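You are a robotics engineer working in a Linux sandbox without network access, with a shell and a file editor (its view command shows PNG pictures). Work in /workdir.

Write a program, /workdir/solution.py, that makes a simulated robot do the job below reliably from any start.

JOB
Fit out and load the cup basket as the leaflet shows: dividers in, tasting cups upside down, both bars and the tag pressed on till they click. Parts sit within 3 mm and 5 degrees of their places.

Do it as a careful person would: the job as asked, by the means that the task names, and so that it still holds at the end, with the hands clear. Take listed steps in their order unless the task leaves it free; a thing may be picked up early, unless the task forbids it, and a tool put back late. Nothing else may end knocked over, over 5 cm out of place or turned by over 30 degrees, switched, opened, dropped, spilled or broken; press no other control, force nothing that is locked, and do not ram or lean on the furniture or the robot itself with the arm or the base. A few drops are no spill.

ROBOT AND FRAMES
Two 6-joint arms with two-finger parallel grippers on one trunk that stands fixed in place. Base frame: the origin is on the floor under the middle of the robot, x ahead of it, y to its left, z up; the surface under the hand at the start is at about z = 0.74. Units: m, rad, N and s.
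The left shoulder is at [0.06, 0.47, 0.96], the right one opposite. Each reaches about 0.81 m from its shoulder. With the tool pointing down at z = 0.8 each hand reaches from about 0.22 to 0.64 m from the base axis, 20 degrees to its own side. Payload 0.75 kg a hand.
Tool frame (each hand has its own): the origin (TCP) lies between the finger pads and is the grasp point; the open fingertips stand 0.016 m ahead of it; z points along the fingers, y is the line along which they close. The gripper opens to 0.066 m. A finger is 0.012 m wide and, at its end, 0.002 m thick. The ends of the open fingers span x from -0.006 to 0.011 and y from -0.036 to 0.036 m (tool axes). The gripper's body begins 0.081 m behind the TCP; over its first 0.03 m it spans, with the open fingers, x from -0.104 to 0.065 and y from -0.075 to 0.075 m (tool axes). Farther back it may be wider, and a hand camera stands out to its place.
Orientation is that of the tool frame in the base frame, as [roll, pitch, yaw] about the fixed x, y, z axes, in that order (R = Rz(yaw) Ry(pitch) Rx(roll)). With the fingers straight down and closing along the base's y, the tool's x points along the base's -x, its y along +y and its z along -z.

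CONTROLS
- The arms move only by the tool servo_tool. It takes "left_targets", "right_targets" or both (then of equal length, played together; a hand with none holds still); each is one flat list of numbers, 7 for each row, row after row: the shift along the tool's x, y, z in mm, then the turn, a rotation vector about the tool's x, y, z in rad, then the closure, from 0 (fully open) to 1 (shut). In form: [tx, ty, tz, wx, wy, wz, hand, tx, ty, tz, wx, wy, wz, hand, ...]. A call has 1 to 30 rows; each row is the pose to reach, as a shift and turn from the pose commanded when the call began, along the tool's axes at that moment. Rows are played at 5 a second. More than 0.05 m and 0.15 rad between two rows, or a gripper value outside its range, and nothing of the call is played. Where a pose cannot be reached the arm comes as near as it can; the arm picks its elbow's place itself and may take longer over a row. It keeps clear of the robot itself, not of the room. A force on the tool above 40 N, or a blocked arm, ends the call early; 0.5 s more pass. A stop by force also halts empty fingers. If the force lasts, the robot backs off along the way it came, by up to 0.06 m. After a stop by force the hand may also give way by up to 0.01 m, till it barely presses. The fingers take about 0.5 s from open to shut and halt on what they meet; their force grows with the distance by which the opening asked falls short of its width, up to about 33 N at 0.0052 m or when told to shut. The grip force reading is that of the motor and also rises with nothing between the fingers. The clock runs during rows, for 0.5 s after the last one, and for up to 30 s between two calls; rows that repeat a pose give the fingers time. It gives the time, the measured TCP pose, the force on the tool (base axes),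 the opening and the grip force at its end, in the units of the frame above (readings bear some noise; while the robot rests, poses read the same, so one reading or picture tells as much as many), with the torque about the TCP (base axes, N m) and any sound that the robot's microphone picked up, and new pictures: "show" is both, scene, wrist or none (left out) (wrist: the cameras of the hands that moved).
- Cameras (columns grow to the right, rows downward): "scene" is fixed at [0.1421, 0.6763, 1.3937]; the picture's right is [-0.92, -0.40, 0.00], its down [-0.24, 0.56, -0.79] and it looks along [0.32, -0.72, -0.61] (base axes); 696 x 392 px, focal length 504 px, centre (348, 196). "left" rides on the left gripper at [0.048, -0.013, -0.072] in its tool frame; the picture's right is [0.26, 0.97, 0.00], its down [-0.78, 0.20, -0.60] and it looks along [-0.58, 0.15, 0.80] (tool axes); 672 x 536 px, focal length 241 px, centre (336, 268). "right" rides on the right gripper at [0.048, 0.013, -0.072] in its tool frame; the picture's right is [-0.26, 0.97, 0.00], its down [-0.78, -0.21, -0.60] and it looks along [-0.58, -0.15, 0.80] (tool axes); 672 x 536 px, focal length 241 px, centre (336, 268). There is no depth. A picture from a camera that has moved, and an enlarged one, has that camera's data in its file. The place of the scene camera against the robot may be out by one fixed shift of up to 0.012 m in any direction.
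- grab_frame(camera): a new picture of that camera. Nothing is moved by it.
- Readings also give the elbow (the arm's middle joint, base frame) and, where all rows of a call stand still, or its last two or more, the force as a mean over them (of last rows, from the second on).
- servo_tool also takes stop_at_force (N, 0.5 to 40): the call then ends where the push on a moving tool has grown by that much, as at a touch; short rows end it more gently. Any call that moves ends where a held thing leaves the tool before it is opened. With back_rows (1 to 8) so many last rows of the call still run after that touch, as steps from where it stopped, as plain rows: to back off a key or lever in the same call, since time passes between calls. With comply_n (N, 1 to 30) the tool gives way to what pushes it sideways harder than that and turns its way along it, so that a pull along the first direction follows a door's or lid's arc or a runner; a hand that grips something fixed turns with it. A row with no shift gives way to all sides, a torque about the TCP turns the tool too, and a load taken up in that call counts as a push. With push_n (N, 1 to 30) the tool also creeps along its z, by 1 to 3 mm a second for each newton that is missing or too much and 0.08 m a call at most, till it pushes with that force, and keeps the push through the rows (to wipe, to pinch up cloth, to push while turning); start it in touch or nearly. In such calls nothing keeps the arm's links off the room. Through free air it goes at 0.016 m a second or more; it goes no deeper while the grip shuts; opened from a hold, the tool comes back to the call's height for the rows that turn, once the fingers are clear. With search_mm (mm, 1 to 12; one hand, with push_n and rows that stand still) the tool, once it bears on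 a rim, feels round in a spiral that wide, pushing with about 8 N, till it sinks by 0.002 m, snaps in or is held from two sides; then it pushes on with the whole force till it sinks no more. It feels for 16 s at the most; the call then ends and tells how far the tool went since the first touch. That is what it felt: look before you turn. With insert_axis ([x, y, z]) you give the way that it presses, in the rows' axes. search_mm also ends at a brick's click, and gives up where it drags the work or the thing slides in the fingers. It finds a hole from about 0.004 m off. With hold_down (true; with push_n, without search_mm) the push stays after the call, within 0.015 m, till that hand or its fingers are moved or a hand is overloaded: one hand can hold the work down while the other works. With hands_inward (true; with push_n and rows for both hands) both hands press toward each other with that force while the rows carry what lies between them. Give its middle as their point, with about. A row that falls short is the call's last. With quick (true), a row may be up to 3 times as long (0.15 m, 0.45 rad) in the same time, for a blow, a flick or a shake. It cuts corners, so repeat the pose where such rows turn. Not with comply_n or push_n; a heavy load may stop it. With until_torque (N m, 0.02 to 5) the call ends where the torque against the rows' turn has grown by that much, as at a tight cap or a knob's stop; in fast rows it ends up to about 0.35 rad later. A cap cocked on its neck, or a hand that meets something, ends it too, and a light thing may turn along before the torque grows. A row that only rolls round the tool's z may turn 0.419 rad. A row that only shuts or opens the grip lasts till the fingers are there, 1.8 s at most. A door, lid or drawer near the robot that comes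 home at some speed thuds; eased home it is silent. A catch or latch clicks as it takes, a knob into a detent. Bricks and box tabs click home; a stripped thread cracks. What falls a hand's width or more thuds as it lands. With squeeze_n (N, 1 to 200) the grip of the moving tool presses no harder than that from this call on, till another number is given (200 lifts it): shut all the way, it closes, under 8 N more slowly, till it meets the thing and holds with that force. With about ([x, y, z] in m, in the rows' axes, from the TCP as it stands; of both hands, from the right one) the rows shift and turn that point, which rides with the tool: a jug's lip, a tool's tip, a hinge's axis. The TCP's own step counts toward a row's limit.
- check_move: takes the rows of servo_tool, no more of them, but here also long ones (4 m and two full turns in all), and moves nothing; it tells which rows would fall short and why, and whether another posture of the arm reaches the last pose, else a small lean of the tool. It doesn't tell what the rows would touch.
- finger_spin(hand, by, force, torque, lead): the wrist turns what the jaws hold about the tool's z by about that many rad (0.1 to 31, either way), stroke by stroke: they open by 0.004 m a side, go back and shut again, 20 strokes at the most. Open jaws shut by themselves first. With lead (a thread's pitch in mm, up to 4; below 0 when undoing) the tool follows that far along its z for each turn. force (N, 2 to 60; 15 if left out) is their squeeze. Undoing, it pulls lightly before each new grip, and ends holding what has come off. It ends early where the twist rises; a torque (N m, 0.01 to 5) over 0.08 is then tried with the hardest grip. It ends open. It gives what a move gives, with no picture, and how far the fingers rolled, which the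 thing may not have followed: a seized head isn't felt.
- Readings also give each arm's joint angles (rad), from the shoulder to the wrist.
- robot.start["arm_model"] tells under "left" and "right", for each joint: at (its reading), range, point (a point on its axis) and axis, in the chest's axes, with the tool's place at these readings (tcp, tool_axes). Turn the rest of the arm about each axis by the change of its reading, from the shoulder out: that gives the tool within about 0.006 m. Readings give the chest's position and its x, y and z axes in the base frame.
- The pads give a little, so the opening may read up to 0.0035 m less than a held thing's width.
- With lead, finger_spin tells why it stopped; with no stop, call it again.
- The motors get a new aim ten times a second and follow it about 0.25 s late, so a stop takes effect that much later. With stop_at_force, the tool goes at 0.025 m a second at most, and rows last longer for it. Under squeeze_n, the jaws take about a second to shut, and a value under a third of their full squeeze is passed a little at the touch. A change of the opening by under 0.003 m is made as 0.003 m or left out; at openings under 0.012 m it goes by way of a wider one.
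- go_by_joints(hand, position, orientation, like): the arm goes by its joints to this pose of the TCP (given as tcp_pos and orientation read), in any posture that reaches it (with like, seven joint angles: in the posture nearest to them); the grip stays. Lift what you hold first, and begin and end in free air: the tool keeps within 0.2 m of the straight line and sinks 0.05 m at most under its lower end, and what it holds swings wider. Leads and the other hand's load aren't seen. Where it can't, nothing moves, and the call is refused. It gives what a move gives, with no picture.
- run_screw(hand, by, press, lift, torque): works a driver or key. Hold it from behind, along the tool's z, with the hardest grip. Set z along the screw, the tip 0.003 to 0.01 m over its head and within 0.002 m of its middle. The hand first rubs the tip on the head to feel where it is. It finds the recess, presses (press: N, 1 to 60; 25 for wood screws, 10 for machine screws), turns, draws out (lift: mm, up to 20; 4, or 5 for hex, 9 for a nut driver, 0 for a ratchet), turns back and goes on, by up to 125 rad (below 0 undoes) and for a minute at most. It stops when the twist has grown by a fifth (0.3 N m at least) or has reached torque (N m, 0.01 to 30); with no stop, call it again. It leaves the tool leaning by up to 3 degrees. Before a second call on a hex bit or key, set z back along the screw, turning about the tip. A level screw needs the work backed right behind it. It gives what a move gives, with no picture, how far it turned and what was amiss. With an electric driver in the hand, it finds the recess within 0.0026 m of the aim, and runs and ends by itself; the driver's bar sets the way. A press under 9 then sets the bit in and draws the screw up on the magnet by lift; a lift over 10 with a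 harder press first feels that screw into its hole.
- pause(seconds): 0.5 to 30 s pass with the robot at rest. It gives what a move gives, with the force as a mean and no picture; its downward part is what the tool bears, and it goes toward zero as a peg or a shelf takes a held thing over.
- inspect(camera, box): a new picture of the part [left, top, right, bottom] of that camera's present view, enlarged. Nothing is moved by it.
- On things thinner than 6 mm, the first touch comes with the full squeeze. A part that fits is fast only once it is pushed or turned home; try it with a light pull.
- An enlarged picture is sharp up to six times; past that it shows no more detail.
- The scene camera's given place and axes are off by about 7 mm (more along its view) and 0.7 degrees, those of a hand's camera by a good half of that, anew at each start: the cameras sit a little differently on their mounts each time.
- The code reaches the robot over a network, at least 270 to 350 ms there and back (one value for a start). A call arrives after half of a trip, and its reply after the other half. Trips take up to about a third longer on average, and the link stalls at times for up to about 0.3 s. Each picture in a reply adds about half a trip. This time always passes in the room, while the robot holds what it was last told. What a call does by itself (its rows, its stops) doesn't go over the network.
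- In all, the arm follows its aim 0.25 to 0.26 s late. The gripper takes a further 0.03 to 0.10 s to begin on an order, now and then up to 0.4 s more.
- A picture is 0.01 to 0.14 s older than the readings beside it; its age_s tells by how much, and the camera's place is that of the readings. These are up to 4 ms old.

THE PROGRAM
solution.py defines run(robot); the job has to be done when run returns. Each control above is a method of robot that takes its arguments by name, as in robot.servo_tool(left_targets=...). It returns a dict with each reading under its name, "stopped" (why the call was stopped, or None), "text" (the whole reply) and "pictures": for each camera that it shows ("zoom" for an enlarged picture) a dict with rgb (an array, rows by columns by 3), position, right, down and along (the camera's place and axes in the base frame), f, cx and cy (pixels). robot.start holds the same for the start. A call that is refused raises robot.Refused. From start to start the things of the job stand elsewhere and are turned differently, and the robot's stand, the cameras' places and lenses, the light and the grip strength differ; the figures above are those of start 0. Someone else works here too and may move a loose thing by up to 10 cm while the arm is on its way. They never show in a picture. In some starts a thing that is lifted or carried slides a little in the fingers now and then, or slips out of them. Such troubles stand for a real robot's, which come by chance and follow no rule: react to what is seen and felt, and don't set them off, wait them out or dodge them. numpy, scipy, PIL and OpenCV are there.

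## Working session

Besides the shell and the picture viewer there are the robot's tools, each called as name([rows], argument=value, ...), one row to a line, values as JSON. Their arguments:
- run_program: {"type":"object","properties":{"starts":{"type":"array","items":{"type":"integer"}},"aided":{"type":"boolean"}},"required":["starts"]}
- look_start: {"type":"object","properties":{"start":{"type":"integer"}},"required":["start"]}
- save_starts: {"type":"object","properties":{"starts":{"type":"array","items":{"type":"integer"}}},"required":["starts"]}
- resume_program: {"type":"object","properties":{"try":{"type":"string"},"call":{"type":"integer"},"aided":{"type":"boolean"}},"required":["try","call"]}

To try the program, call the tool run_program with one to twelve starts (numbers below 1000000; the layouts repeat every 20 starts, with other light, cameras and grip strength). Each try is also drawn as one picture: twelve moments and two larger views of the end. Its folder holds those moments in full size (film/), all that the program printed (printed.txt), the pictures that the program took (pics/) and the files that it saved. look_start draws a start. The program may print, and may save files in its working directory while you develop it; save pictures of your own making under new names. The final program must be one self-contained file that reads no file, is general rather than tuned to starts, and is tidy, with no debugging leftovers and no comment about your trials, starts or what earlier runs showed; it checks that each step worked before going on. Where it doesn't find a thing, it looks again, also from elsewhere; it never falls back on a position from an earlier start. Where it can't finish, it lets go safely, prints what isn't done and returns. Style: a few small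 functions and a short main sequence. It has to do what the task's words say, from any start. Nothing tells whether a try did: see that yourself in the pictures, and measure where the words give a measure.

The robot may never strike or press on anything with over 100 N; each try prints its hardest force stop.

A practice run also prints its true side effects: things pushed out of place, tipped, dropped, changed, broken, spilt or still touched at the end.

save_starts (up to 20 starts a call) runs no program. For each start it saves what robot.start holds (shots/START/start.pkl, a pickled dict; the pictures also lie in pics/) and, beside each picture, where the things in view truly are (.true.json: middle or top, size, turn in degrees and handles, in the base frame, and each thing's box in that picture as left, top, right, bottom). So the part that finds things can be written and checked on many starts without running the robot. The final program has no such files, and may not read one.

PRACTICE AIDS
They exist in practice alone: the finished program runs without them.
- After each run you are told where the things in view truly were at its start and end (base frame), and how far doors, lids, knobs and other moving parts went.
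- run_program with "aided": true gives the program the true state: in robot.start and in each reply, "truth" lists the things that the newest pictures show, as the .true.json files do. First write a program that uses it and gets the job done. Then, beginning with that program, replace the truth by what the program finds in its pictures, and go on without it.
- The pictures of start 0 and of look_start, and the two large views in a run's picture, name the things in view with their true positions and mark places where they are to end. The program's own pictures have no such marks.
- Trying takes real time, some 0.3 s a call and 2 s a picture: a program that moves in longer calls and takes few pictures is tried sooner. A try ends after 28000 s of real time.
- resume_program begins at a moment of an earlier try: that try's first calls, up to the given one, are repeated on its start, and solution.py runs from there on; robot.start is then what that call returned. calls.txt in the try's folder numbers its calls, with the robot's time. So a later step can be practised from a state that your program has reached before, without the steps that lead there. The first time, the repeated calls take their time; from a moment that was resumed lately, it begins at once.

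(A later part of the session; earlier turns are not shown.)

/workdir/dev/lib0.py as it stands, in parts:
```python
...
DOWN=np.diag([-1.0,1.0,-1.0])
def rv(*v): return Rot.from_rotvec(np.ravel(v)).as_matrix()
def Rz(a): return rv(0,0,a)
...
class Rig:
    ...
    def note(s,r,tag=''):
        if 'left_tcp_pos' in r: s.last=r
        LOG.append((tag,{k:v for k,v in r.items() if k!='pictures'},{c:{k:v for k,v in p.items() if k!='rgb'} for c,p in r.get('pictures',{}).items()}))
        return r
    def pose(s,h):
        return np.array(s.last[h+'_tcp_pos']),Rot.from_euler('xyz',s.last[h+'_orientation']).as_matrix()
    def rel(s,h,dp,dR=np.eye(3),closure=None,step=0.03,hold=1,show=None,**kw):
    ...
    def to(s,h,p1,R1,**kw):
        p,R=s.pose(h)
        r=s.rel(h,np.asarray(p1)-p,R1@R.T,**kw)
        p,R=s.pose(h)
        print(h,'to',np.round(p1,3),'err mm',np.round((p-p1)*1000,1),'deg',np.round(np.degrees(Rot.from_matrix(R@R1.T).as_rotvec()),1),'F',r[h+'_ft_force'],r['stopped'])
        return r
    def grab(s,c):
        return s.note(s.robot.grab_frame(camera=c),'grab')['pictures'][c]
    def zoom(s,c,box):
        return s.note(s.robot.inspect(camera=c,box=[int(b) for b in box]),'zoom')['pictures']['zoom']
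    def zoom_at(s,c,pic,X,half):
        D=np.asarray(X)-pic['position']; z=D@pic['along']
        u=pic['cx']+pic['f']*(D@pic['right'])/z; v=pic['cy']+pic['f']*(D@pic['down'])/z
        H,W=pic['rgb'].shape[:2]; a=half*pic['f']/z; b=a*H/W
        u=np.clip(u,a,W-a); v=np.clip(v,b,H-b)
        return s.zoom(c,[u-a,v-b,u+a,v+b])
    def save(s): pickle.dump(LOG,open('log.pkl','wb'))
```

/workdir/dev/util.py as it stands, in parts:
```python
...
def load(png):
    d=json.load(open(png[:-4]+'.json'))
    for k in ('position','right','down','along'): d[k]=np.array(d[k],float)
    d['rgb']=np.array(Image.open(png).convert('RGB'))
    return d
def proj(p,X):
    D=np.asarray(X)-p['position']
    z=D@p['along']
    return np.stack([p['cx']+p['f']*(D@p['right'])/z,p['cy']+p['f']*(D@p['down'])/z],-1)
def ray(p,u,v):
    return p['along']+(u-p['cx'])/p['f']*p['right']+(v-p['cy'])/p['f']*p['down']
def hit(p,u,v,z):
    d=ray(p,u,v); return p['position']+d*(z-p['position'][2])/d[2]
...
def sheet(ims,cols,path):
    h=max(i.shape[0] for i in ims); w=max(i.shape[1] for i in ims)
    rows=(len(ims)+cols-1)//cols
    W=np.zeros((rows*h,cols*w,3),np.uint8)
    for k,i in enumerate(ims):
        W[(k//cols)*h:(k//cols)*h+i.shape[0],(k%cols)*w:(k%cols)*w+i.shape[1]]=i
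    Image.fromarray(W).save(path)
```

run_program(starts=[4])

```text
start 4: the program ran to its end; ended at 41 s after 23 calls; force stops 0; side effects: none; picture: runs/005_start4/film.png
truly, at the start (base frame, m): 
truly, at the end (base frame, m): 
, -0.745]
left_elbow: [0.2399, 0.2761, 1.1132]
right_tcp_pos: [0.2983, -0.3485, 0.9989]
right_orientation: [3.136, -0.002, 3.136]
right_ft_force: [2.2, 0.7, 0.3]
right_wrist_torque: [-0.01, 0.0, -0.04]
right_finger_gap: 0.0661
right_gripper_force: 0.0
right_joint angles: [0.468, -0.278, 0.0, 2.072, 0.005, 1.347, 0.469]
right_elbow: [0.0383, -0.481, 1.265]
left joints allow a turn about the tool's z of: [2.269, -3.665]
chest position: [0.0, -0.0, 0.9601]
chest axes: [[1.0, 0.0, -0.0001], [0.0, 1.0, 0.0], [0.0001, 0.0, 1.0]]
time: 24.9
left_tcp_pos: [0.475, 0.0679, 0.7853]
left_orientation: [-3.133, -0.007, 1.561]
left_ft_force: [-7.4, 6.5, 1.2]
left_wrist_torque: [-0.1, -0.27, -0.04]
left_finger_gap: 0.0038
left_gripper_force: 33.6
left_joint angles: [0.77, 1.045, 0.0, 0.775, 0.0, 1.333, -0.812]
left_elbow: [0.2681, 0.2691, 1.059]
right_tcp_pos: [0.2984, -0.3487, 0.9987]
right_orientation: [3.136, -0.002, 3.136]
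right_ft_force: [1.4, 0.2, 0.4]
right_wrist_torque: [-0.03, 0.0, -0.05]
right_finger_gap: 0.0661
right_gripper_force: 0.0
right_joint angles: [0.468, -0.279, 0.0, 2.072, 0.005, 1.347, 0.469]
right_elbow: [0.0371, -0.4809, 1.265]
left joints allow a turn about the tool's z of: [2.094, -3.84]
chest position: [-0.0002, -0.0, 0.9601]
chest axes: [[1.0, 0.0, 0.0001], [0.0, 1.0, 0.0], [-0.0001, 0.0, 1.0]]
left to [0.44 0.07 0.86] err mm [  2.9   2.3 -12.7] deg [ 0.6  0.7 -0.3] F [6.1, -5.0, -1.4] None
left to [0.27 0.03 0.84] err mm [-1.2 -1.7  0.7] deg [ 0.4 -0.7 -0. ] F [2.1, -5.1, -0.7] None
left to [0.27  0.03  0.775] err mm [ 1.5 -5.8 13.3] deg [-1.5 -1.   0.1] F [-0.7, -1.3, 1.8] None
left to [0.27  0.03  0.772] err mm [-0.7  0.8 -1. ] deg [0.2 0.1 0.1] F [-0.5, 1.3, 1.1] None
time: 38.1
left_tcp_pos: [0.3159, 0.0324, 0.7683]
left_orientation: [-3.134, -0.011, 1.569]
left_ft_force: [-3.5, 3.2, 1.9]
left_wrist_torque: [-0.01, -0.07, 0.05]
left_finger_gap: 0.0
left_gripper_force: 26.1
left_joint angles: [1.042, 0.794, 0.0, 1.339, 0.0, 1.023, -0.532]
left_elbow: [0.1891, 0.2491, 1.1282]
right_tcp_pos: [0.2983, -0.349, 0.9988]
right_orientation: [3.136, 0.0, 3.136]
right_ft_force: [1.5, 0.3, 0.0]
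right_wrist_torque: [0.02, 0.02, -0.02]
right_finger_gap: 0.0661
right_gripper_force: 0.0
right_joint angles: [0.466, -0.281, 0.0, 2.073, 0.005, 1.347, 0.469]
right_elbow: [0.037, -0.482, 1.265]
left joints allow a turn about the tool's z of: [2.443, -3.491]
chest position: [-0.0001, -0.0, 0.9601]
chest axes: [[1.0, 0.0, 0.0], [0.0, 1.0, 0.0], [0.0, 0.0, 1.0]]
```

```bash
cd /workdir; grep -E "^(time|left_tcp|left_ft|left_finger|left to|stop|sound)" runs/005_start4/printed.txt | head -40; python3 - <<'EOF'
import sys; sys.path.insert(0,'/workdir/dev')
from util import *
fs=sorted(glob.glob('/workdir/runs/005_start4/pics/*zoom.png'))
sheet([load(f)['rgb'] for f in fs],2,'/workdir/tmp/a.png')
EOF
```

```text
left to [0.44 0.07 0.86] err mm [-3.9  0.   0.5] deg [0.2 0.4 0.1] F [-4.0, 3.8, 0.1] None
left to [0.44 0.07 0.81] err mm [ 2.5 -5.5  6.4] deg [-0.6 -0.4  0. ] F [0.3, -0.5, 1.8] None
left to [0.44 0.07 0.81] err mm [-0.9  0.6 -4.9] deg [ 0.2  0.  -0.1] F [1.2, -0.5, 0.2] None
left to [0.44 0.07 0.78] err mm [ 0.8 -0.1  4.5] deg [-0.1 -0.2 -0.1] F [0.4, -0.3, 0.6] None
time: 13.6
left_tcp_pos: [0.4412, 0.0702, 0.7829]
left_ft_force: [1.0, -2.2, 5.6]
left_finger_gap: 0.0038
time: 16.5
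left_tcp_pos: [0.4329, 0.0742, 0.7829]
left_ft_force: [7.9, -5.7, 3.5]
left_finger_gap: 0.0038
time: 19.9
left_tcp_pos: [0.422, 0.0811, 0.7914]
left_ft_force: [1.1, -0.9, -5.6]
left_finger_gap: 0.0038
time: 24.9
left_tcp_pos: [0.475, 0.0679, 0.7853]
left_ft_force: [-7.4, 6.5, 1.2]
left_finger_gap: 0.0038
left to [0.44 0.07 0.86] err mm [  2.9   2.3 -12.7] deg [ 0.6  0.7 -0.3] F [6.1, -5.0, -1.4] None
left to [0.27 0.03 0.84] err mm [-1.2 -1.7  0.7] deg [ 0.4 -0.7 -0. ] F [2.1, -5.1, -0.7] None
left to [0.27  0.03  0.775] err mm [ 1.5 -5.8 13.3] deg [-1.5 -1.   0.1] F [-0.7, -1.3, 1.8] None
left to [0.27  0.03  0.772] err mm [-0.7  0.8 -1. ] deg [0.2 0.1 0.1] F [-0.5, 1.3, 1.1] None
time: 38.1
left_tcp_pos: [0.3159, 0.0324, 0.7683]
left_ft_force: [-3.5, 3.2, 1.9]
left_finger_gap: 0.0
```

View /workdir/tmp/a.png

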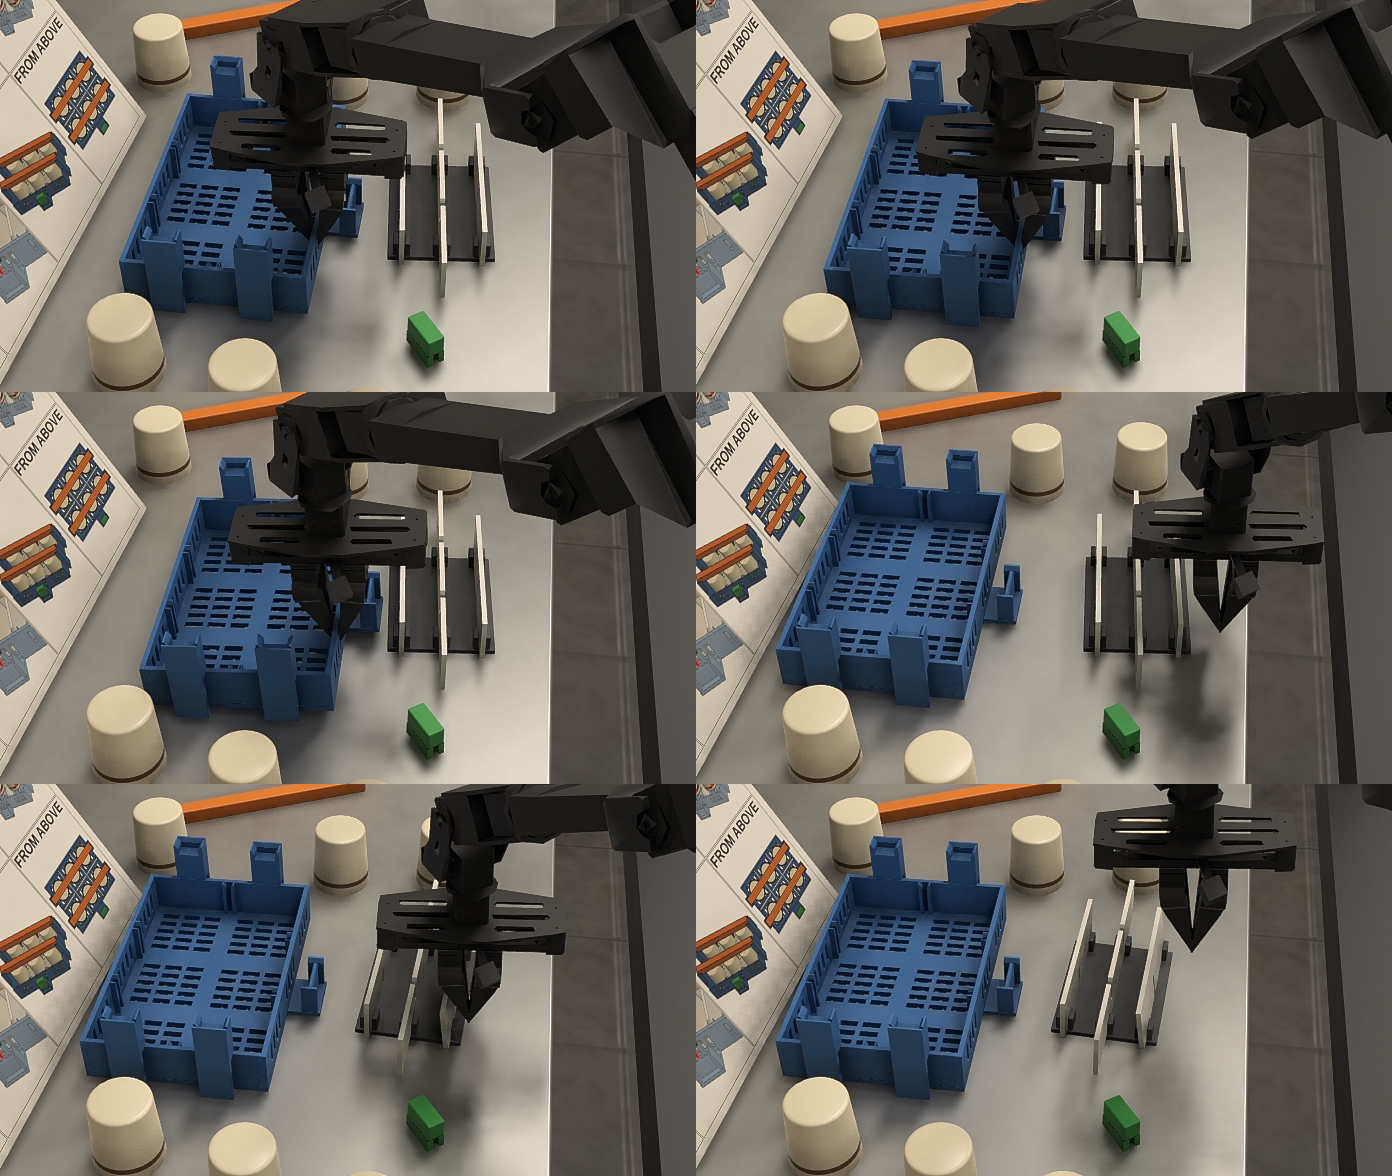

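```bash
cd /workdir
python3 - <<'EOF'
import sys; sys.path.insert(0,'/workdir/dev')
from util import *
p=load('/workdir/runs/003_start0/pics/008_zoom.png')
def vert(p,top,bot,z0=0.74):
    B=hit(p,*bot,z0); d=ray(p,*top); o=p['position']
    t=((B-o)[:2]@d[:2])/(d[:2]@d[:2]); return B,(o+t*d)[2]-z0
print(vert(p,(377,318),(380,359)))
h=0.04
for n,q in dict(fl=(377,318),bl=(174,251),br=(344,78),fr=(522,122)).items(): print(n,hit(p,*q,0.74+h))
print('post',vert(p,(331,280),(337,360)))
im=Image.open('/workdir/runs/004_start4/pics/018_zoom.png').resize((1344,1072),Image.LANCZOS); im=Image.fromarray((255*(np.array(im)/255.)**0.7).astype(np.uint8)); im.save('/workdir/tmp/a.png')
EOF
```

```text
(array([0.49265607, 0.12688491, 0.74      ]), np.float64(0.03628873548054978))
fl [0.49003594 0.12986084 0.78      ]
bl [0.64348764 0.12740953 0.78      ]
br [ 0.64204155 -0.09490965  0.78      ]
fr [ 0.49213021 -0.09689883  0.78      ]
post (array([0.51759109, 0.13872402, 0.74      ]), np.float64(0.0689390245200312))
```

View /workdir/tmp/a.png

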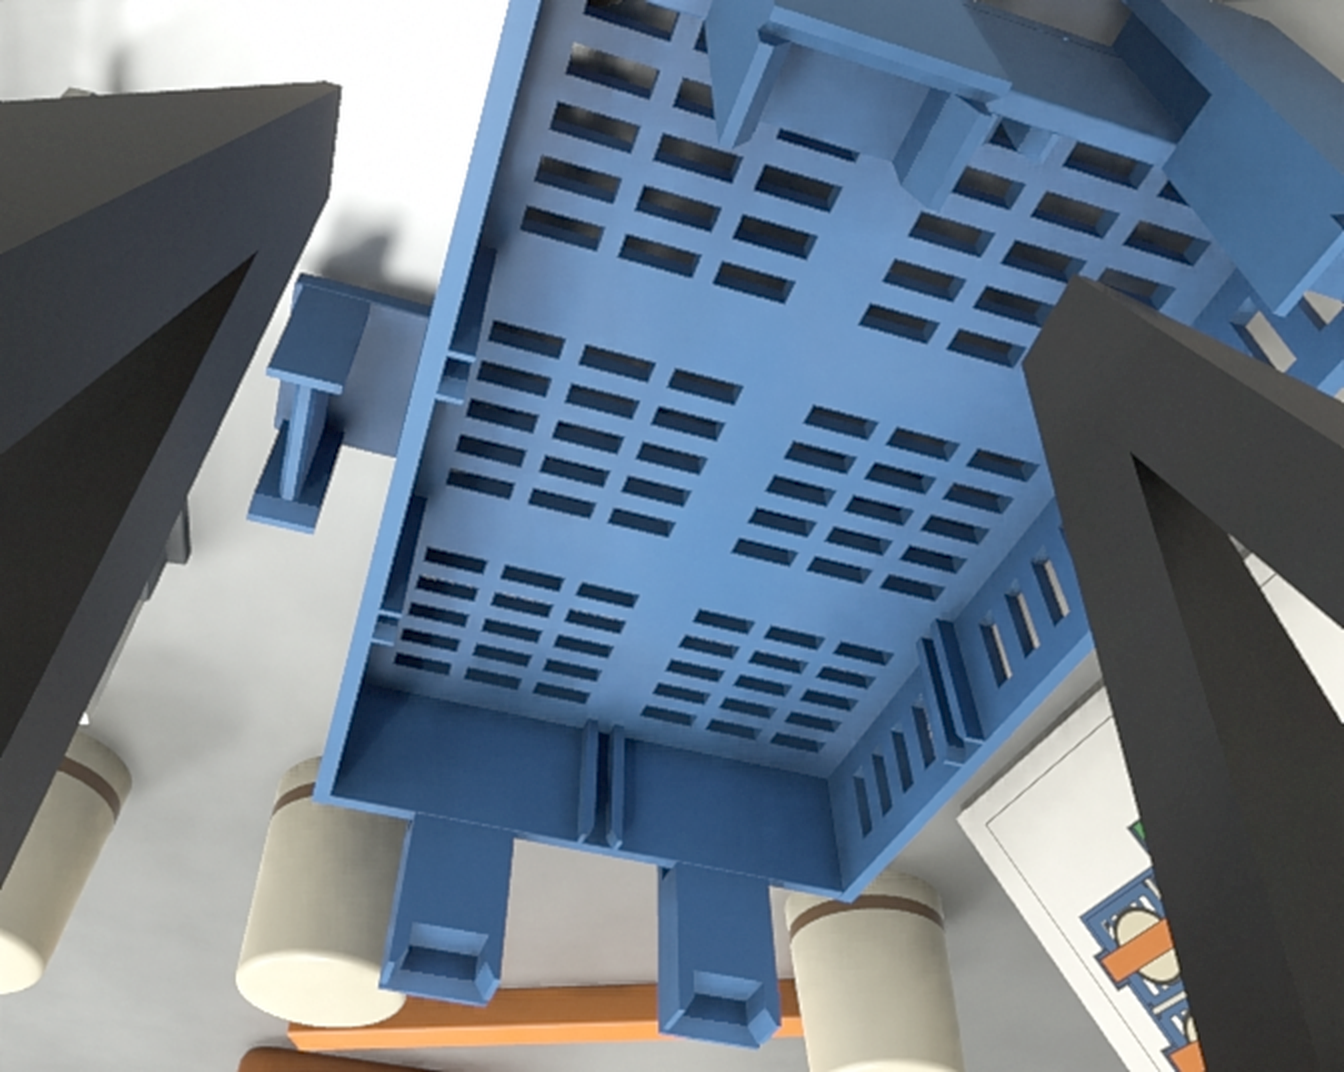

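```bash
cd /workdir; cat > dev/boot.py <<'EOF'
import sys; sys.path.insert(0,'/workdir/dev')
from util import *
from scipy.optimize import least_squares
from scipy.spatial.transform import Rotation as Rot
p=load('/workdir/runs/004_start4/pics/018_zoom.png')
# (row, col, i, j)
obs=[((-1,0,-1,2),(525,340)),((-1,0,1,-2),(640,523)),((1,0,-1,2),(840,422)),((1,0,1,-2),(912,587)),((-1,-1,-1,2),(455,561)),((-1,-1,1,-2),(560,692)),((-1,-1,-1,-2),(422,663)),((1,-1,-1,2),(724,622)),((1,-1,1,-2),(798,742)),((1,-1,1,2),(862,653)),((-1,1,-1,-2),(562,227)),((-1,1,1,-2),(754,282)),((-1,1,-1,1),(612,70))]
def model(v):
    cx,cy,hx,hy,F,L,H=v[6:]
    X=[[r*cx+i*hx,c*cy+j*hy,F] for (r,c,i,j),_ in obs]+[[-76,-L,H+F],[76,-L,H+F],[-73,-L+3,F],[73,-L+3,F]]
    return np.array(X)
uv=np.array([o[1] for o in obs]+[(314,800),(848,900),(362,680),(829,780)])/2
def res(v):
    X=Rot.from_rotvec(v[3:6]).apply(model(v)/1000)+v[:3]
    return np.r_[(proj(p,X)-uv).ravel(),(v[10]-3)]
r=least_squares(res,[0.51,0.02,0.74,0,0,0,37,74,18,10,3,113,33])
print(np.round(r.x,4),np.abs(r.fun).max())
R=Rot.from_rotvec(r.x[3:6]); T=r.x[:3]
def loc(u,v,axis,val):
    o=R.inv().apply(p['position']-T)*1000; d=R.inv().apply(ray(p,u/2,v/2)); return np.round(o+d*(val-o[axis])/d[axis],1)
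L=r.x[11]; H=r.x[12]+3
print('hole',[loc(*q,2,3) for q in ((493,321),(563,337),(557,359),(487,342))])
print('post foot',[loc(*q,1,-L) for q in ((413,816),(513,836),(680,866),(770,882))])
print('post top',[loc(*q,1,-L) for q in ((383,966),(410,926),(489,934),(501,975),(693,971),(763,979),(778,1022),(663,1012))])
print('guides',[loc(*q,1,-L+3+6) for q in ((590,721),(598,722),(616,727),(626,728),(578,830),(588,830),(608,835),(619,838))])
print('tagholder',[loc(*q,2,0) for q in ((300,274),(432,306))])
print('wall slot',[loc(*q,0,73) for q in ((982,627),(995,618),(1012,680),(1000,688),(1007,597),(1032,562))])
EOF
python3 dev/boot.py
```

```text
[ 5.242000e-01  2.740000e-02  7.384000e-01  5.630000e-02 -3.170000e-02
 -3.020000e-02  3.654430e+01  7.343090e+01  2.024390e+01  1.116940e+01
  3.000000e+00  1.129841e+02  3.676740e+01] 1.8429218188081222
hole [array([-64.6,  24.8,   3. ]), array([-49.4,  25.5,   3. ]), array([-49.1,  19.4,   3. ]), array([-64.6,  19. ,   3. ])]
post foot [array([ -50.2, -113. ,   39.2]), array([ -22.6, -113. ,   39.5]), array([  25.2, -113. ,   39. ]), array([  52.1, -113. ,   38.6])]
post top [array([ -50.8, -113. ,   78.3]), array([ -46. , -113. ,   67.9]), array([ -26.1, -113. ,   66.5]), array([ -21.9, -113. ,   75.8]), array([  28.3, -113. ,   66.9]), array([  47.8, -113. ,   65.8]), array([  51.1, -113. ,   75.9]), array([  20. , -113. ,   78.1])]
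guides [array([  -5.2, -104. ,    4.7]), array([  -2.7, -104. ,    4.5]), array([   2.8, -104. ,    4.9]), array([   5.9, -104. ,    4.5]), array([  -6.9, -104. ,   39.3]), array([  -4.1, -104. ,   38.8]), array([   1.5, -104. ,   39.1]), array([   4.6, -104. ,   39.3])]
tagholder [array([-105.8,   21.6,    0. ]), array([-77.7,  22.3,   0. ])]
wall slot [array([ 73. , -20.3,  12.9]), array([ 73. , -14.7,  14.5]), array([ 73. , -15.3,  32.5]), array([ 73. , -20.2,  31.4]), array([73. , -8.3, 12.9]), array([73. ,  3.6, 11.8])]
```

```bash
cd /workdir; cat >> dev/lib0.py <<'EOF'
def tool(az,tilt,roll=0.):
    """fingers lean toward azimuth az by tilt; camera trails"""
    return Rz(np.radians(az))@rv(0,-np.radians(tilt),0)@DOWN@Rz(np.radians(roll))
def view(g,h,target,dist,R,zooms=()):
    cam=np.array(target)-dist*(R@np.array([-0.17,0,0.985]))
    p=cam-R@np.array([0.048,-0.013 if h=='left' else 0.013,-0.072])
    p0,R0=g.pose(h)
    if p0[2]<0.86: g.rel(h,[0,0,0.87-p0[2]])
    if p[2]<0.86: g.to(h,[p[0],p[1],0.87],R)
    g.to(h,p,R); g.note(g.robot.pause(seconds=2))
    pic=g.grab(h)
    for X,half in zooms: g.zoom_at(h,pic,X,half)
EOF
cat dev/lib0.py > solution.py; cat >> solution.py <<'EOF'
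def run(robot):
    g=Rig(robot)
    g.to('right',[0.30,-0.35,1.0],DOWN)
    B=np.array([0.515,0.025,0.74]); v=lambda *a:B+np.array(a)/1000
    K=np.array([0.345,0.01,0.76]); T=np.array([0.345,0.16,0.755])
    view(g,'left',v(0,0,0),0.24,tool(-40,15),[(B,0.16)])
    view(g,'left',v(0,0,0),0.24,tool(0,25),[(B,0.15),(v(-95,0,20),0.05)])
    view(g,'left',v(0,0,0),0.24,tool(-90,25),[(B,0.13),(v(-95,0,20),0.05),(v(-37,-120,70),0.05)])
    view(g,'left',v(-37,120,60),0.13,tool(-40,5),[(v(-37,120,70),0.04),(v(0,108,30),0.04)])
    view(g,'left',v(-37,120,60),0.15,tool(0,25),[(v(-37,120,70),0.04),(v(37,120,70),0.04),(v(0,108,30),0.04)])
    view(g,'left',v(-90,0,20),0.14,tool(-40,10),[(v(-90,0,20),0.04),(v(-70,37,30),0.04)])
    view(g,'left',K,0.22,tool(0,30),[(K,0.12)])
    view(g,'left',K,0.22,tool(-90,25),[(K,0.1)])
    view(g,'left',K,0.2,tool(-40,0),[(K,0.12)])
    view(g,'left',K,0.22,tool(-150,25),[(K,0.12)])
    view(g,'left',T,0.13,tool(0,35),[(T,0.04)])
    view(g,'left',T,0.13,tool(-90,35),[(T,0.04)])
    view(g,'left',T,0.13,tool(-170,35),[(T,0.04)])
    view(g,'left',[0.37,0.27,0.77],0.18,tool(0,35),[([0.37,0.27,0.77],0.06)])
    view(g,'left',[0.37,0.27,0.77],0.18,tool(-90,10),[([0.37,0.27,0.77],0.06)])
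    view(g,'left',[0.49,0.34,0.75],0.22,tool(-90,25),[([0.49,0.34,0.75],0.15)])
    view(g,'left',[0.45,0.34,0.75],0.2,tool(0,25),[([0.45,0.34,0.75],0.15)])
    g.to('left',[0.30,0.35,1.0],DOWN)
    view(g,'right',v(0,0,0),0.24,tool(45,20),[(B,0.16),(v(-95,0,20),0.05),(v(0,108,30),0.05),(v(-37,120,70),0.05)])
    view(g,'right',v(0,0,0),0.22,tool(90,30),[(B,0.13),(v(-95,0,20),0.05),(v(0,108,30),0.04),(v(37,120,70),0.04)])
    g.to('right',[0.30,-0.35,1.0],DOWN)
    sc=g.grab('scene'); g.zoom_at('scene',sc,B,0.2); g.zoom_at('scene',sc,K,0.15)
    g.save()
EOF
```

```text
(no output)
```

run_program(starts=[4])

```text
start 4: the program ran to its end; ended at 169 s after 104 calls; force stops 0; side effects: none; picture: runs/006_start4/film.png
truly, at the start (base frame, m): 
truly, at the end (base frame, m): 
 0.901] err mm [-4.3  2.   0.8] deg [0.4 0.6 0.2] F [-4.4, 3.7, -0.3] None
left to [0.452 0.038 0.892] err mm [ 3.7 -0.8 -8.6] deg [ 0.1  0.1 -0.3] F [3.6, -5.1, -0.6] None
left to [0.528 0.088 0.892] err mm [-4.2 -1.1  8.3] deg [-0.3 -0.2  0.3] F [-6.1, 3.3, -0.4] None
left to [0.502 0.142 0.87 ] err mm [ 3.1  1.2 -6.8] deg [-0.   0.4 -0.2] F [1.3, -1.3, 0.3] None
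left to [0.502 0.142 0.858] err mm [2.2 0.8 2.2] deg [-0.1  0.3 -0.2] F [4.7, -1.6, 0.6] None
left to [0.466 0.158 0.878] err mm [-1.3  0.3 -4. ] deg [ 0.4 -0.3  0.4] F [4.4, -2.8, -1.4] None
left to [0.443 0.027 0.87 ] err mm [0.3 1.3 9.3] deg [-0.1 -0.9  0.3] F [-5.1, 4.6, 0.2] None
left to [0.443 0.027 0.829] err mm [ 0.2 -3.8  4. ] deg [-0.6 -0.  -0.2] F [-0.6, 1.1, 1.0] None
left to [0.282 0.023 0.891] err mm [ 2.  -2.5  5.5] deg [-0.5 -1.3 -0.6] F [1.1, -3.7, -1.0] None
left to [0.358 0.062 0.896] err mm [-3.5  1.6  6.7] deg [-0.9  0.2  0.1] F [-1.8, 3.7, 0.9] None
left to [0.364 0.011 0.885] err mm [ 4.6  1.4 -0. ] deg [ 0.2  0.1 -0. ] F [-4.2, 5.5, -0.6] None
left to [0.396 0.025 0.896] err mm [-4.3 -1.8  0.1] deg [ 0.4 -0.1  0.3] F [-6.2, 5.5, 0.0] None
left to [0.334 0.173 0.87 ] err mm [3.3 2.7 0.2] deg [-0.6 -0.3 -0.1] F [0.1, 3.5, 0.7] None
left to [0.334 0.173 0.816] err mm [ 1.3 -3.6  1.5] deg [-0.4 -0.1  0.1] F [-0.1, 0.1, 1.7] None
left to [0.358 0.171 0.87 ] err mm [-3.7 -5.4  9.5] deg [-1.1 -0.2 -0.2] F [-3.5, 0.4, 1.0] None
left to [0.358 0.171 0.816] err mm [ 4.9 -1.4  2.3] deg [-0.2 -0.3 -0.3] F [0.5, -0.1, 1.1] None
left to [0.358 0.149 0.87 ] err mm [4.4 0.3 8.1] deg [-0.2 -1.1  0.8] F [-4.1, 4.1, 0.3] None
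left to [0.358 0.149 0.816] err mm [ 3.6 -1.   1.1] deg [-0.5 -0.5 -0.5] F [0.8, 0.0, 2.0] None
left to [0.324 0.283 0.866] err mm [ 10.6 -33.7   7.8] deg [ -1.3  -0.9 -38.8] F [3.0, -1.6, -1.7] None
left to [0.383 0.271 0.877] err mm [-3.8 -0.8  1.6] deg [-0.3  0.   0. ] F [-3.3, 0.6, -0.6] None
left to [0.503 0.392 0.886] err mm [-2.4 -0.8 -0.4] deg [0.  0.4 0.2] F [-4.0, -0.3, 0.5] None
left to [0.41  0.353 0.869] err mm [ 5.1  1.5 -3.5] deg [ 0.2 -0.2 -0.1] F [4.1, -0.5, -1.3] None
left to [0.3  0.35 1.  ] err mm [-3.   3.  -2.6] deg [0.1 0.2 0.5] F [0.6, 0.2, -3.3] None
right to [ 0.489 -0.019  0.897] err mm [ 0.1 -4.9 -2. ] deg [-0.7  0.4 -0.6] F [-5.4, -6.2, -0.5] None
right to [ 0.528 -0.038  0.871] err mm [-0.8  4.2 -2.1] deg [-0.2  0.   0.6] F [-6.7, -4.3, 0.4] None
right to [ 0.3  -0.35  1.  ] err mm [ 0.8  2.3 -1.3] deg [0.9 0.1 0.7] F [2.7, 1.1, 1.7] None
```

```bash
cd /workdir; python3 - <<'EOF'
import sys; sys.path.insert(0,'/workdir/dev')
from util import *
import os
fs=sorted(glob.glob('/workdir/runs/006_start4/pics/*zoom.png'))
ims=[]
for f in fs:
    im=cv2.resize(load(f)['rgb'],(224,178),interpolation=cv2.INTER_AREA)
    cv2.putText(im,os.path.basename(f)[:3],(3,18),0,0.6,(255,0,0),2); ims.append(im)
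sheet(ims,7,'/workdir/tmp/a.png')
EOF
```

```text
(no output)
```

View /workdir/tmp/a.png

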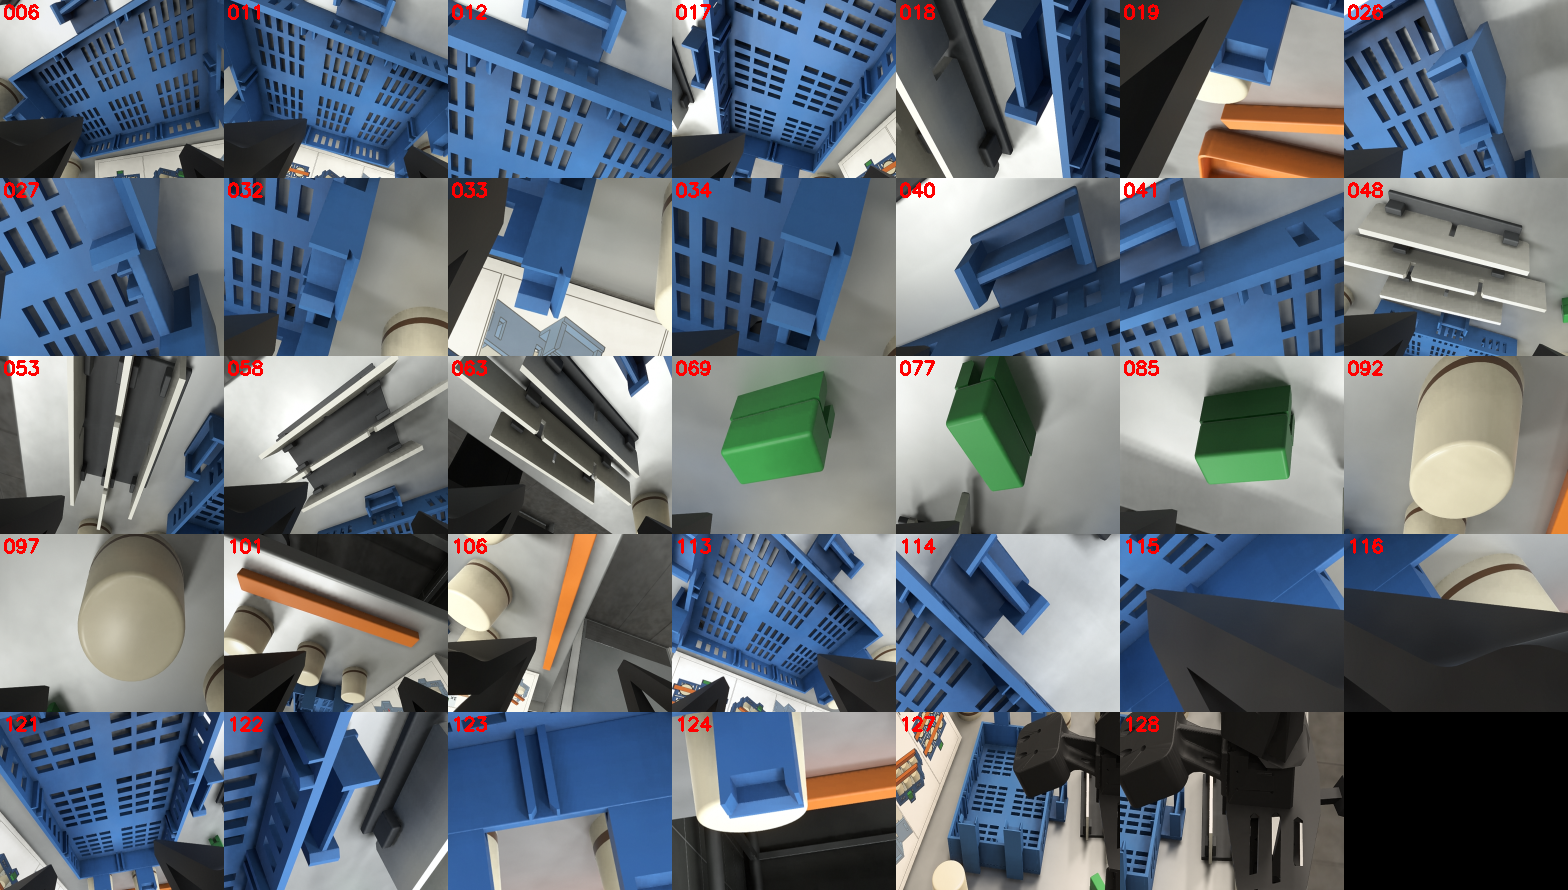

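```bash
cd /workdir; cat > dev/met.py <<'EOF'
"""metrology helpers (mm)"""
import sys; sys.path.insert(0,'/workdir/dev')
from util import *
from scipy.spatial.transform import Rotation as Rot
from scipy.optimize import least_squares
import itertools
def pose(t=(0,0,0),w=(0,0,0)):
    T=np.eye(4); T[:3,:3]=Rot.from_rotvec(w).as_matrix(); T[:3,3]=t; return T
inv=np.linalg.inv
def app(T,X): return np.asarray(X)@T[:3,:3].T+T[:3,3]
class View:
    def __init__(s,pic):
        if isinstance(pic,str): s.name=pic; pic=load(pic)
        s.rgb=pic['rgb']; s.f=pic['f']; s.c=np.array([pic['cx'],pic['cy']])-0.5
        s.T=np.eye(4); R=np.stack([pic['right'],pic['down'],pic['along']],1); U,_,V=np.linalg.svd(R); s.T[:3,:3]=U@V; s.T[:3,3]=pic['position']*1000
        s.img=cv2.GaussianBlur(np.sqrt(s.rgb.astype(np.float32)/255+0.01),(0,0),0.7)
    def px(s,Xc): return s.c+s.f*Xc[...,:2]/np.maximum(Xc[...,2:],1e-3)
    def ray(s,u,v): return np.array([(u-s.c[0])/s.f,(v-s.c[1])/s.f,1])
    def samp(s,uv,img=None):
        uv=uv.astype(np.float32); return cv2.remap(s.img if img is None else img,uv[...,0],uv[...,1],cv2.INTER_LINEAR,borderMode=cv2.BORDER_REPLICATE)
def box(x0,x1,y0,y1,z0,z1): return np.array([[min(x0,x1),min(y0,y1),min(z0,z1)],[max(x0,x1),max(y0,y1),max(z0,z1)]],float)
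def box_edges(b):
    out=[]
    for a in range(3):
        for i,j in itertools.product((0,1),repeat=2):
            p=np.zeros(3); p[(a+1)%3]=b[i,(a+1)%3]; p[(a+2)%3]=b[j,(a+2)%3]; q=p.copy(); p[a]=b[0,a]; q[a]=b[1,a]
            out.append((p,q))
    return out
def inside(B,X): return ((X[:,None]>B[None,:,0])&(X[:,None]<B[None,:,1])).all(2).any(1)
def blocked(B,X,o,eps=0.4):
    d=o-X; L=np.linalg.norm(d,axis=1,keepdims=True); d=d/L; d=np.where(abs(d)<1e-9,1e-9,d)
    t0=(B[None,:,0]+0.05-X[:,None])/d[:,None]; t1=(B[None,:,1]-0.05-X[:,None])/d[:,None]
    a=np.minimum(t0,t1).max(2); b=np.maximum(t0,t1).min(2)
    return ((b>a)&(b>0)).any(1)
class Param:
    """fn(params)->(boxes, extra segments)"""
    def __init__(s,fn,P,step=3.):
        s.fn=fn; s.P=dict(P); S,nb=s.segs(P); idx=[];fr=[]
        for k,(a,b) in enumerate(S):
            n=max(1,int(round(np.linalg.norm(b-a)/step))); idx+=[k]*n; fr+=list((np.arange(n)+0.5)/n)
        s.idx=np.array(idx); s.fr=np.array(fr)[:,None]
        X,D=s.pts(P); B=np.array(fn(P)[0]); ax=abs(D).argmax(1); e1=np.eye(3)[(ax+1)%3]*0.1; e2=np.eye(3)[(ax+2)%3]*0.1
        cnt=sum(inside(B,X+i*e1+j*e2).astype(int) for i in(-1,1) for j in(-1,1))
        keep=(cnt%2==1)|(s.idx>=nb); s.idx=s.idx[keep]; s.fr=s.fr[keep]
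    def segs(s,P):
        B,E=s.fn(P)[:2]; S=[e for b in B for e in box_edges(b)]; return np.array(S+list(E),float),len(S)
    def pts(s,P):
        S=s.segs(P)[0][s.idx]; D=S[:,1]-S[:,0]
        return S[:,0]+s.fr*D, D/np.linalg.norm(D,axis=1,keepdims=True)
def project(v,C,X,D):
    Xc=app(C,X); p=v.px(Xc); t=v.px(Xc+0.5*D@C[:3,:3].T)-p; t/=np.linalg.norm(t,axis=1,keepdims=True)+1e-12
    return Xc,p,np.stack([-t[:,1],t[:,0]],1),t
def visible(v,C,X,B,mask=None):
    Xc=app(C,X); p=v.px(Xc); H,W=v.rgb.shape[:2]
    ok=(Xc[:,2]>10)&(p[:,0]>4)&(p[:,0]<W-5)&(p[:,1]>4)&(p[:,1]<H-5)
    i=np.where(ok)[0]; ok[i]=~blocked(B,X[i],inv(C)[:3,3])
    if mask is not None:
        i=np.where(ok)[0]; ok[i]=mask[p[i,1].astype(int),p[i,0].astype(int)]
    return np.where(ok)[0]
def search(v,p,n,t,r,thr=0.012):
    s=np.arange(-r-1,r+1.01,0.5)
    prof=sum(v.samp(p[:,None]+s[None,:,None]*n[:,None]+k*t[:,None]) for k in(-1,0,1))/3
    g=np.linalg.norm(prof[:,2:]-prof[:,:-2],axis=2); s=s[1:-1]
    pk=(g[:,1:-1]>=g[:,:-2])&(g[:,1:-1]>g[:,2:])&(g[:,1:-1]>thr)
    sc=np.where(pk,np.minimum(g[:,1:-1],0.08)*np.exp(-(s[1:-1]/r)**2*1.5),0)
    k=sc.argmax(1); i=np.arange(len(p)); a,b,c=g[i,k],g[i,k+1],g[i,k+2]
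    off=s[k+1]+0.25*(a-c)/np.minimum(a-2*b+c,-1e-9)
    return np.where(sc.max(1)>0,off,np.nan),b
def colormask(v,kind,grow=5):
    r,g,b=[v.rgb[...,i].astype(float) for i in range(3)]
    m={'blue':(b>1.45*r+6)&(b>g),'green':(g>1.4*r)&(g>1.3*b),'orange':(r>1.3*g+5)&(r>2*b),'white':(r+g+b>170)&(b<1.1*r)}[kind]
    m=cv2.morphologyEx(m.astype(np.uint8),cv2.MORPH_OPEN,np.ones((3,3),np.uint8))
    return cv2.dilate(m,np.ones((2*grow+1,)*2,np.uint8))>0
def fit(v,C,X,D,B,rs=(6,4,3,2,2),mask=None):
    for r in rs:
        i=visible(v,C,X,B,mask); Xc,p,n,t=project(v,C,X[i],D[i]); off,g=search(v,p,n,t,r); ok=np.isfinite(off)
        q=(p+np.nan_to_num(off)[:,None]*n)[ok]; n=n[ok]; Xi=X[i][ok]
        f=lambda d:((v.px(app(C@pose(d[:3],d[3:]/100),Xi))-q)*n).sum(1)
        o=least_squares(f,np.zeros(6),loss='cauchy',f_scale=r/5); C=C@pose(o.x[:3],o.x[3:]/100)
    return C,(abs(o.fun)<0.7).sum()/len(i),len(i)
def draw(v,C,X,B,scale=1,col=(255,0,0),im=None,gamma=0.7):
    if im is None:
        im=cv2.resize((255*(v.rgb/255.)**gamma).astype(np.uint8),None,fx=scale,fy=scale,interpolation=cv2.INTER_CUBIC)
    i=visible(v,C,X,B); p=(v.px(app(C,X[i]))+0.5)*scale-0.5
    for u,w in np.round(p).astype(int): im[w,u]=col; im[min(w+1,im.shape[0]-1),u]=col
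    return im
def bundle(M,free,views,Cs,rs,masks,groups=None):
    """views with the same group share a pose correction"""
    P=M.P; groups=list(range(len(views))) if groups is None else groups; G=max(groups)+1
    for r in rs:
        X,D=M.pts(P); B=np.array(M.fn(P)[0]); obs=[]
        for v,C,m in zip(views,Cs,masks):
            i=visible(v,C,X,B,m); Xc,p,n,t=project(v,C,X[i],D[i]); rr=r*max(1,min(3,v.f/600)); off,g=search(v,p,n,t,rr); ok=np.isfinite(off)
            obs.append((i[ok],(p+np.nan_to_num(off)[:,None]*n)[ok],n[ok],rr))
        dX=[(M.pts({**P,k:P[k]+0.01})[0]-X)/0.01 for k in free]
        x=np.zeros(len(free)+6*G)
        for it in range(6):
            Xn=X+sum(d*a for d,a in zip(dX,x)); A=np.zeros((len(x),)*2); bb=np.zeros(len(x)); tot=[]
            for v,C,(i,q,n,rr),gi in zip(views,Cs,obs,groups):
                o=len(free)+6*gi; C2=C@pose(x[o:o+3],x[o+3:o+6]); Xc=app(C2,Xn[i]); e=((v.px(Xc)-q)*n).sum(1)
                gc=v.f/Xc[:,2:]*np.c_[n,-(n*Xc[:,:2]).sum(1)/Xc[:,2]]; gm=gc@C2[:3,:3]
                J=np.zeros((len(i),len(x))); J[:,o:o+3]=gm; J[:,o+3:o+6]=np.cross(Xn[i],gm)
                for k,d in enumerate(dX): J[:,k]=(gm*d[i]).sum(1)
                w=1/(1+(e/(rr/5))**2)**2/rr**2; A+=J.T@(J*w[:,None]); bb+=J.T@(w*e); tot.append(np.median(abs(e)) if len(e) else 0)
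            x-=np.linalg.solve(A+np.eye(len(x))*0.05,bb)
        for k,a in zip(free,x): P[k]+=a
        Cs=[C@pose(x[len(free)+6*g:][:3],x[len(free)+6*g:][3:6]) for C,g in zip(Cs,groups)]
    print({k:round(float(P[k]),2) for k in free}); print('med px',np.round(tot,2))
    return Cs
def ratio_search(v,C,X,D,B,mask,R=30,rolls=np.radians(np.arange(-6,6.1,1.5)),top=6):
    gx=cv2.Sobel(v.img,cv2.CV_32F,1,0)[...,2]/8; gy=cv2.Sobel(v.img,cv2.CV_32F,0,1)[...,2]/8
    i=visible(v,C,X,B); i=i[::max(1,len(i)//500)]; out=[]
    sh=np.stack(np.meshgrid(*[np.arange(-R,R+1,1.5)]*2),-1).reshape(-1,2)
    for a in rolls:
        C2=C@pose(w=(0,0,a)); Xc,p,n,t=project(v,C2,X[i],D[i]); uv=p[None]+sh[:,None]
        sc=(np.minimum(abs(v.samp(uv,gx*mask)*n[:,0]+v.samp(uv,gy*mask)*n[:,1]),0.03)).mean(1)
        for k in np.argsort(-sc)[:3]:
            c=p.mean(0); a0=v.ray(*c); a1=v.ray(*(c+sh[k])); w=np.cross(a0/np.linalg.norm(a0),a1/np.linalg.norm(a1))
            out.append((sc[k],pose(w=w)@C2))
    out.sort(key=lambda o:-o[0]); return [o[1] for o in out[:top]]
EOF
cat > dev/mbasket.py <<'EOF'
from met import *
P0=dict(W=76.3,L=113,t=3,H=40,F=3,cx=36.7,cy=73.4,hx=20.2,hy=11.2,sx=15.4,sy=6,wp=11.8,ws=5.5,wz0=13,wz1=32,gg=2.8,gt=2.8,gd=6,gh=36,pw=14,pd=14,ph=72,tx0=106,tw=22,tf=3)
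def basket(P):
    g=type('P',(),P); B=[box(-g.W,g.W,-g.L,g.L,0,g.F)]; E=[]
    def rect(c,a,b):
        c,a,b=map(np.array,(c,a,b)); q=[c-a-b,c+a-b,c+a+b,c-a+b]; E.extend((q[k]*0.85+q[k-1]*0.15,q[k-1]*0.85+q[k]*0.15) for k in range(4))
    for s in(-1,1):
        B+=[box(s*g.W,s*(g.W-g.t),-g.L,g.L,0,g.H),box(-g.W,g.W,s*g.L,s*(g.L-g.t),0,g.H)]
        for k in(-1,1):
            B.append(box(k*g.gg,k*(g.gg+g.gt),s*(g.L-1),s*(g.L-g.t-g.gd),1,g.gh))
            B.append(box(k*g.cx-g.pw,k*g.cx+g.pw,s*g.L,s*(g.L+g.pd),0,g.ph))
            for m in(-1,1): B.append(box(s*(g.W-1),s*(g.W-g.t-g.gd),m*g.cy/2+k*g.gg,m*g.cy/2+k*(g.gg+g.gt),1,g.gh))
        for c in(-1,0,1):
            for i in(-1,0,1):
                for j in range(-2,3): rect((s*g.cx+i*g.hx,c*g.cy+j*g.hy,g.F),(g.sx/2,0,0),(0,g.sy/2,0))
            for j in(-1.5,-.5,.5,1.5):
                for x in(g.W,g.W-g.t): rect((s*x,c*g.cy+j*g.wp,(g.wz0+g.wz1)/2),(0,g.ws/2,0),(0,0,(g.wz1-g.wz0)/2))
    B.append(box(-g.tx0,-g.W+1,-g.tw,g.tw,0,g.tf))
    return B,E
if __name__=='__main__':
    M=Param(basket,P0); X,D=M.pts(P0); B=np.array(basket(P0)[0]); print(len(X))
    W0=pose((520,26,740)); res={}
    for f in sorted(glob.glob('/workdir/runs/00[46]_start4/pics/*left.png')+glob.glob('/workdir/runs/00[46]_start4/pics/*right.png')):
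        v=View(f); m=colormask(v,'blue',2); C=inv(v.T)@W0
        if len(visible(v,C,X,B,m))<300: continue
        best=max((fit(v,c,X,D,B,(4,3,2,2),m) for c in ratio_search(v,C,X,D,B,m)),key=lambda o:o[1]*o[2])
        Wb=v.T@best[0]; res[f]=best[0]
        print(f[14:],round(best[1],2),best[2],np.round(Wb[:3,3],1),np.round(np.degrees(Rot.from_matrix(Wb[:3,:3]).as_rotvec()),1))
    pickle.dump(res,open('/workdir/tmp/bposes.pkl','wb'))
EOF
cd dev; time python3 mbasket.py
```

```text
3385
004_start4/pics/000_left.png 0.75 1526 [531.8  40.6 747.5] [ 2.7 -3.3 -0.6]
004_start4/pics/000_right.png 0.59 1204 [532.3   5.5 731.7] [-2.2 -0.6 -4.2]
004_start4/pics/005_left.png 0.72 1758 [519.2  34.3 745.2] [ 2.9 -2.6 -1.5]
004_start4/pics/011_left.png 0.67 1710 [519.8  30.9 741. ] [ 3.2 -2.4 -1.7]
004_start4/pics/017_left.png 0.53 2063 [523.2  28.5 741.7] [ 1.8 -0.9 -1.9]
004_start4/pics/023_left.png 0.55 1525 [518.8  28.3 745.2] [ 3.1 -0.8 -1.8]
004_start4/pics/029_left.png 0.66 1480 [520.9  23.6 748.5] [ 2.6 -2.5 -2.4]
004_start4/pics/035_left.png 0.55 1259 [518.9  27.  743.1] [ 0.9 -1.1 -3.8]
006_start4/pics/000_left.png 0.75 1526 [531.8  40.6 747.5] [ 2.7 -3.3 -0.6]
006_start4/pics/000_right.png 0.59 1204 [532.3   5.5 731.7] [-2.2 -0.6 -4.2]
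006_start4/pics/005_left.png 0.69 2050 [522.3  35.1 738.3] [ 3.4 -1.8 -1.2]
006_start4/pics/010_left.png 0.59 2041 [521.1  30.5 744.3] [ 2.7 -1.3 -1.4]
006_start4/pics/016_left.png 0.73 1785 [521.2  30.5 732. ] [ 3.7 -1.2 -1.7]
006_start4/pics/025_left.png 0.5 1500 [516.9  32.6 734.2] [ 3.3 -0.3 -2.5]
006_start4/pics/031_left.png 0.67 1345 [514.6  27.  736.1] [ 2.7 -0.8 -2.5]
006_start4/pics/039_left.png 0.61 1827 [522.   29.8 743.8] [ 2.9 -2.2 -1.7]
006_start4/pics/047_left.png 0.69 1517 [523.9  21.3 756.8] [ 1.8 -3.8 -1.7]
006_start4/pics/052_left.png 0.54 1552 [523.6  27.8 739.5] [ 2.7 -1.9 -2.4]
006_start4/pics/057_left.png 0.67 1789 [526.5  32.6 748.9] [ 2.9 -2.9 -1.1]
006_start4/pics/068_left.png 0.41 434 [521.3  10.5 739.4] [ 1.4 -0.3 -4.6]
006_start4/pics/076_left.png 0.58 1206 [504.7  14.6 736.1] [ 2.  -0.3 -3.3]
006_start4/pics/091_left.png 0.6 995 [502.5  13.1 731.4] [ 1.9 -1.2 -3.8]
006_start4/pics/096_left.png 0.71 1890 [512.1  21.6 729.8] [ 2.6 -0.7 -2.6]
006_start4/pics/100_left.png 0.6 1410 [498.8  25.6 718.2] [ 3.   0.9 -2.6]
006_start4/pics/112_right.png 0.67 2021 [521.1  22.9 734.5] [-0.2  0.  -3.2]
006_start4/pics/120_right.png 0.74 1741 [515.9  26.4 735.2] [-1.3  1.4 -2.8]
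real	0m19.875s
user	0m25.466s
sys	0m0.556s
```

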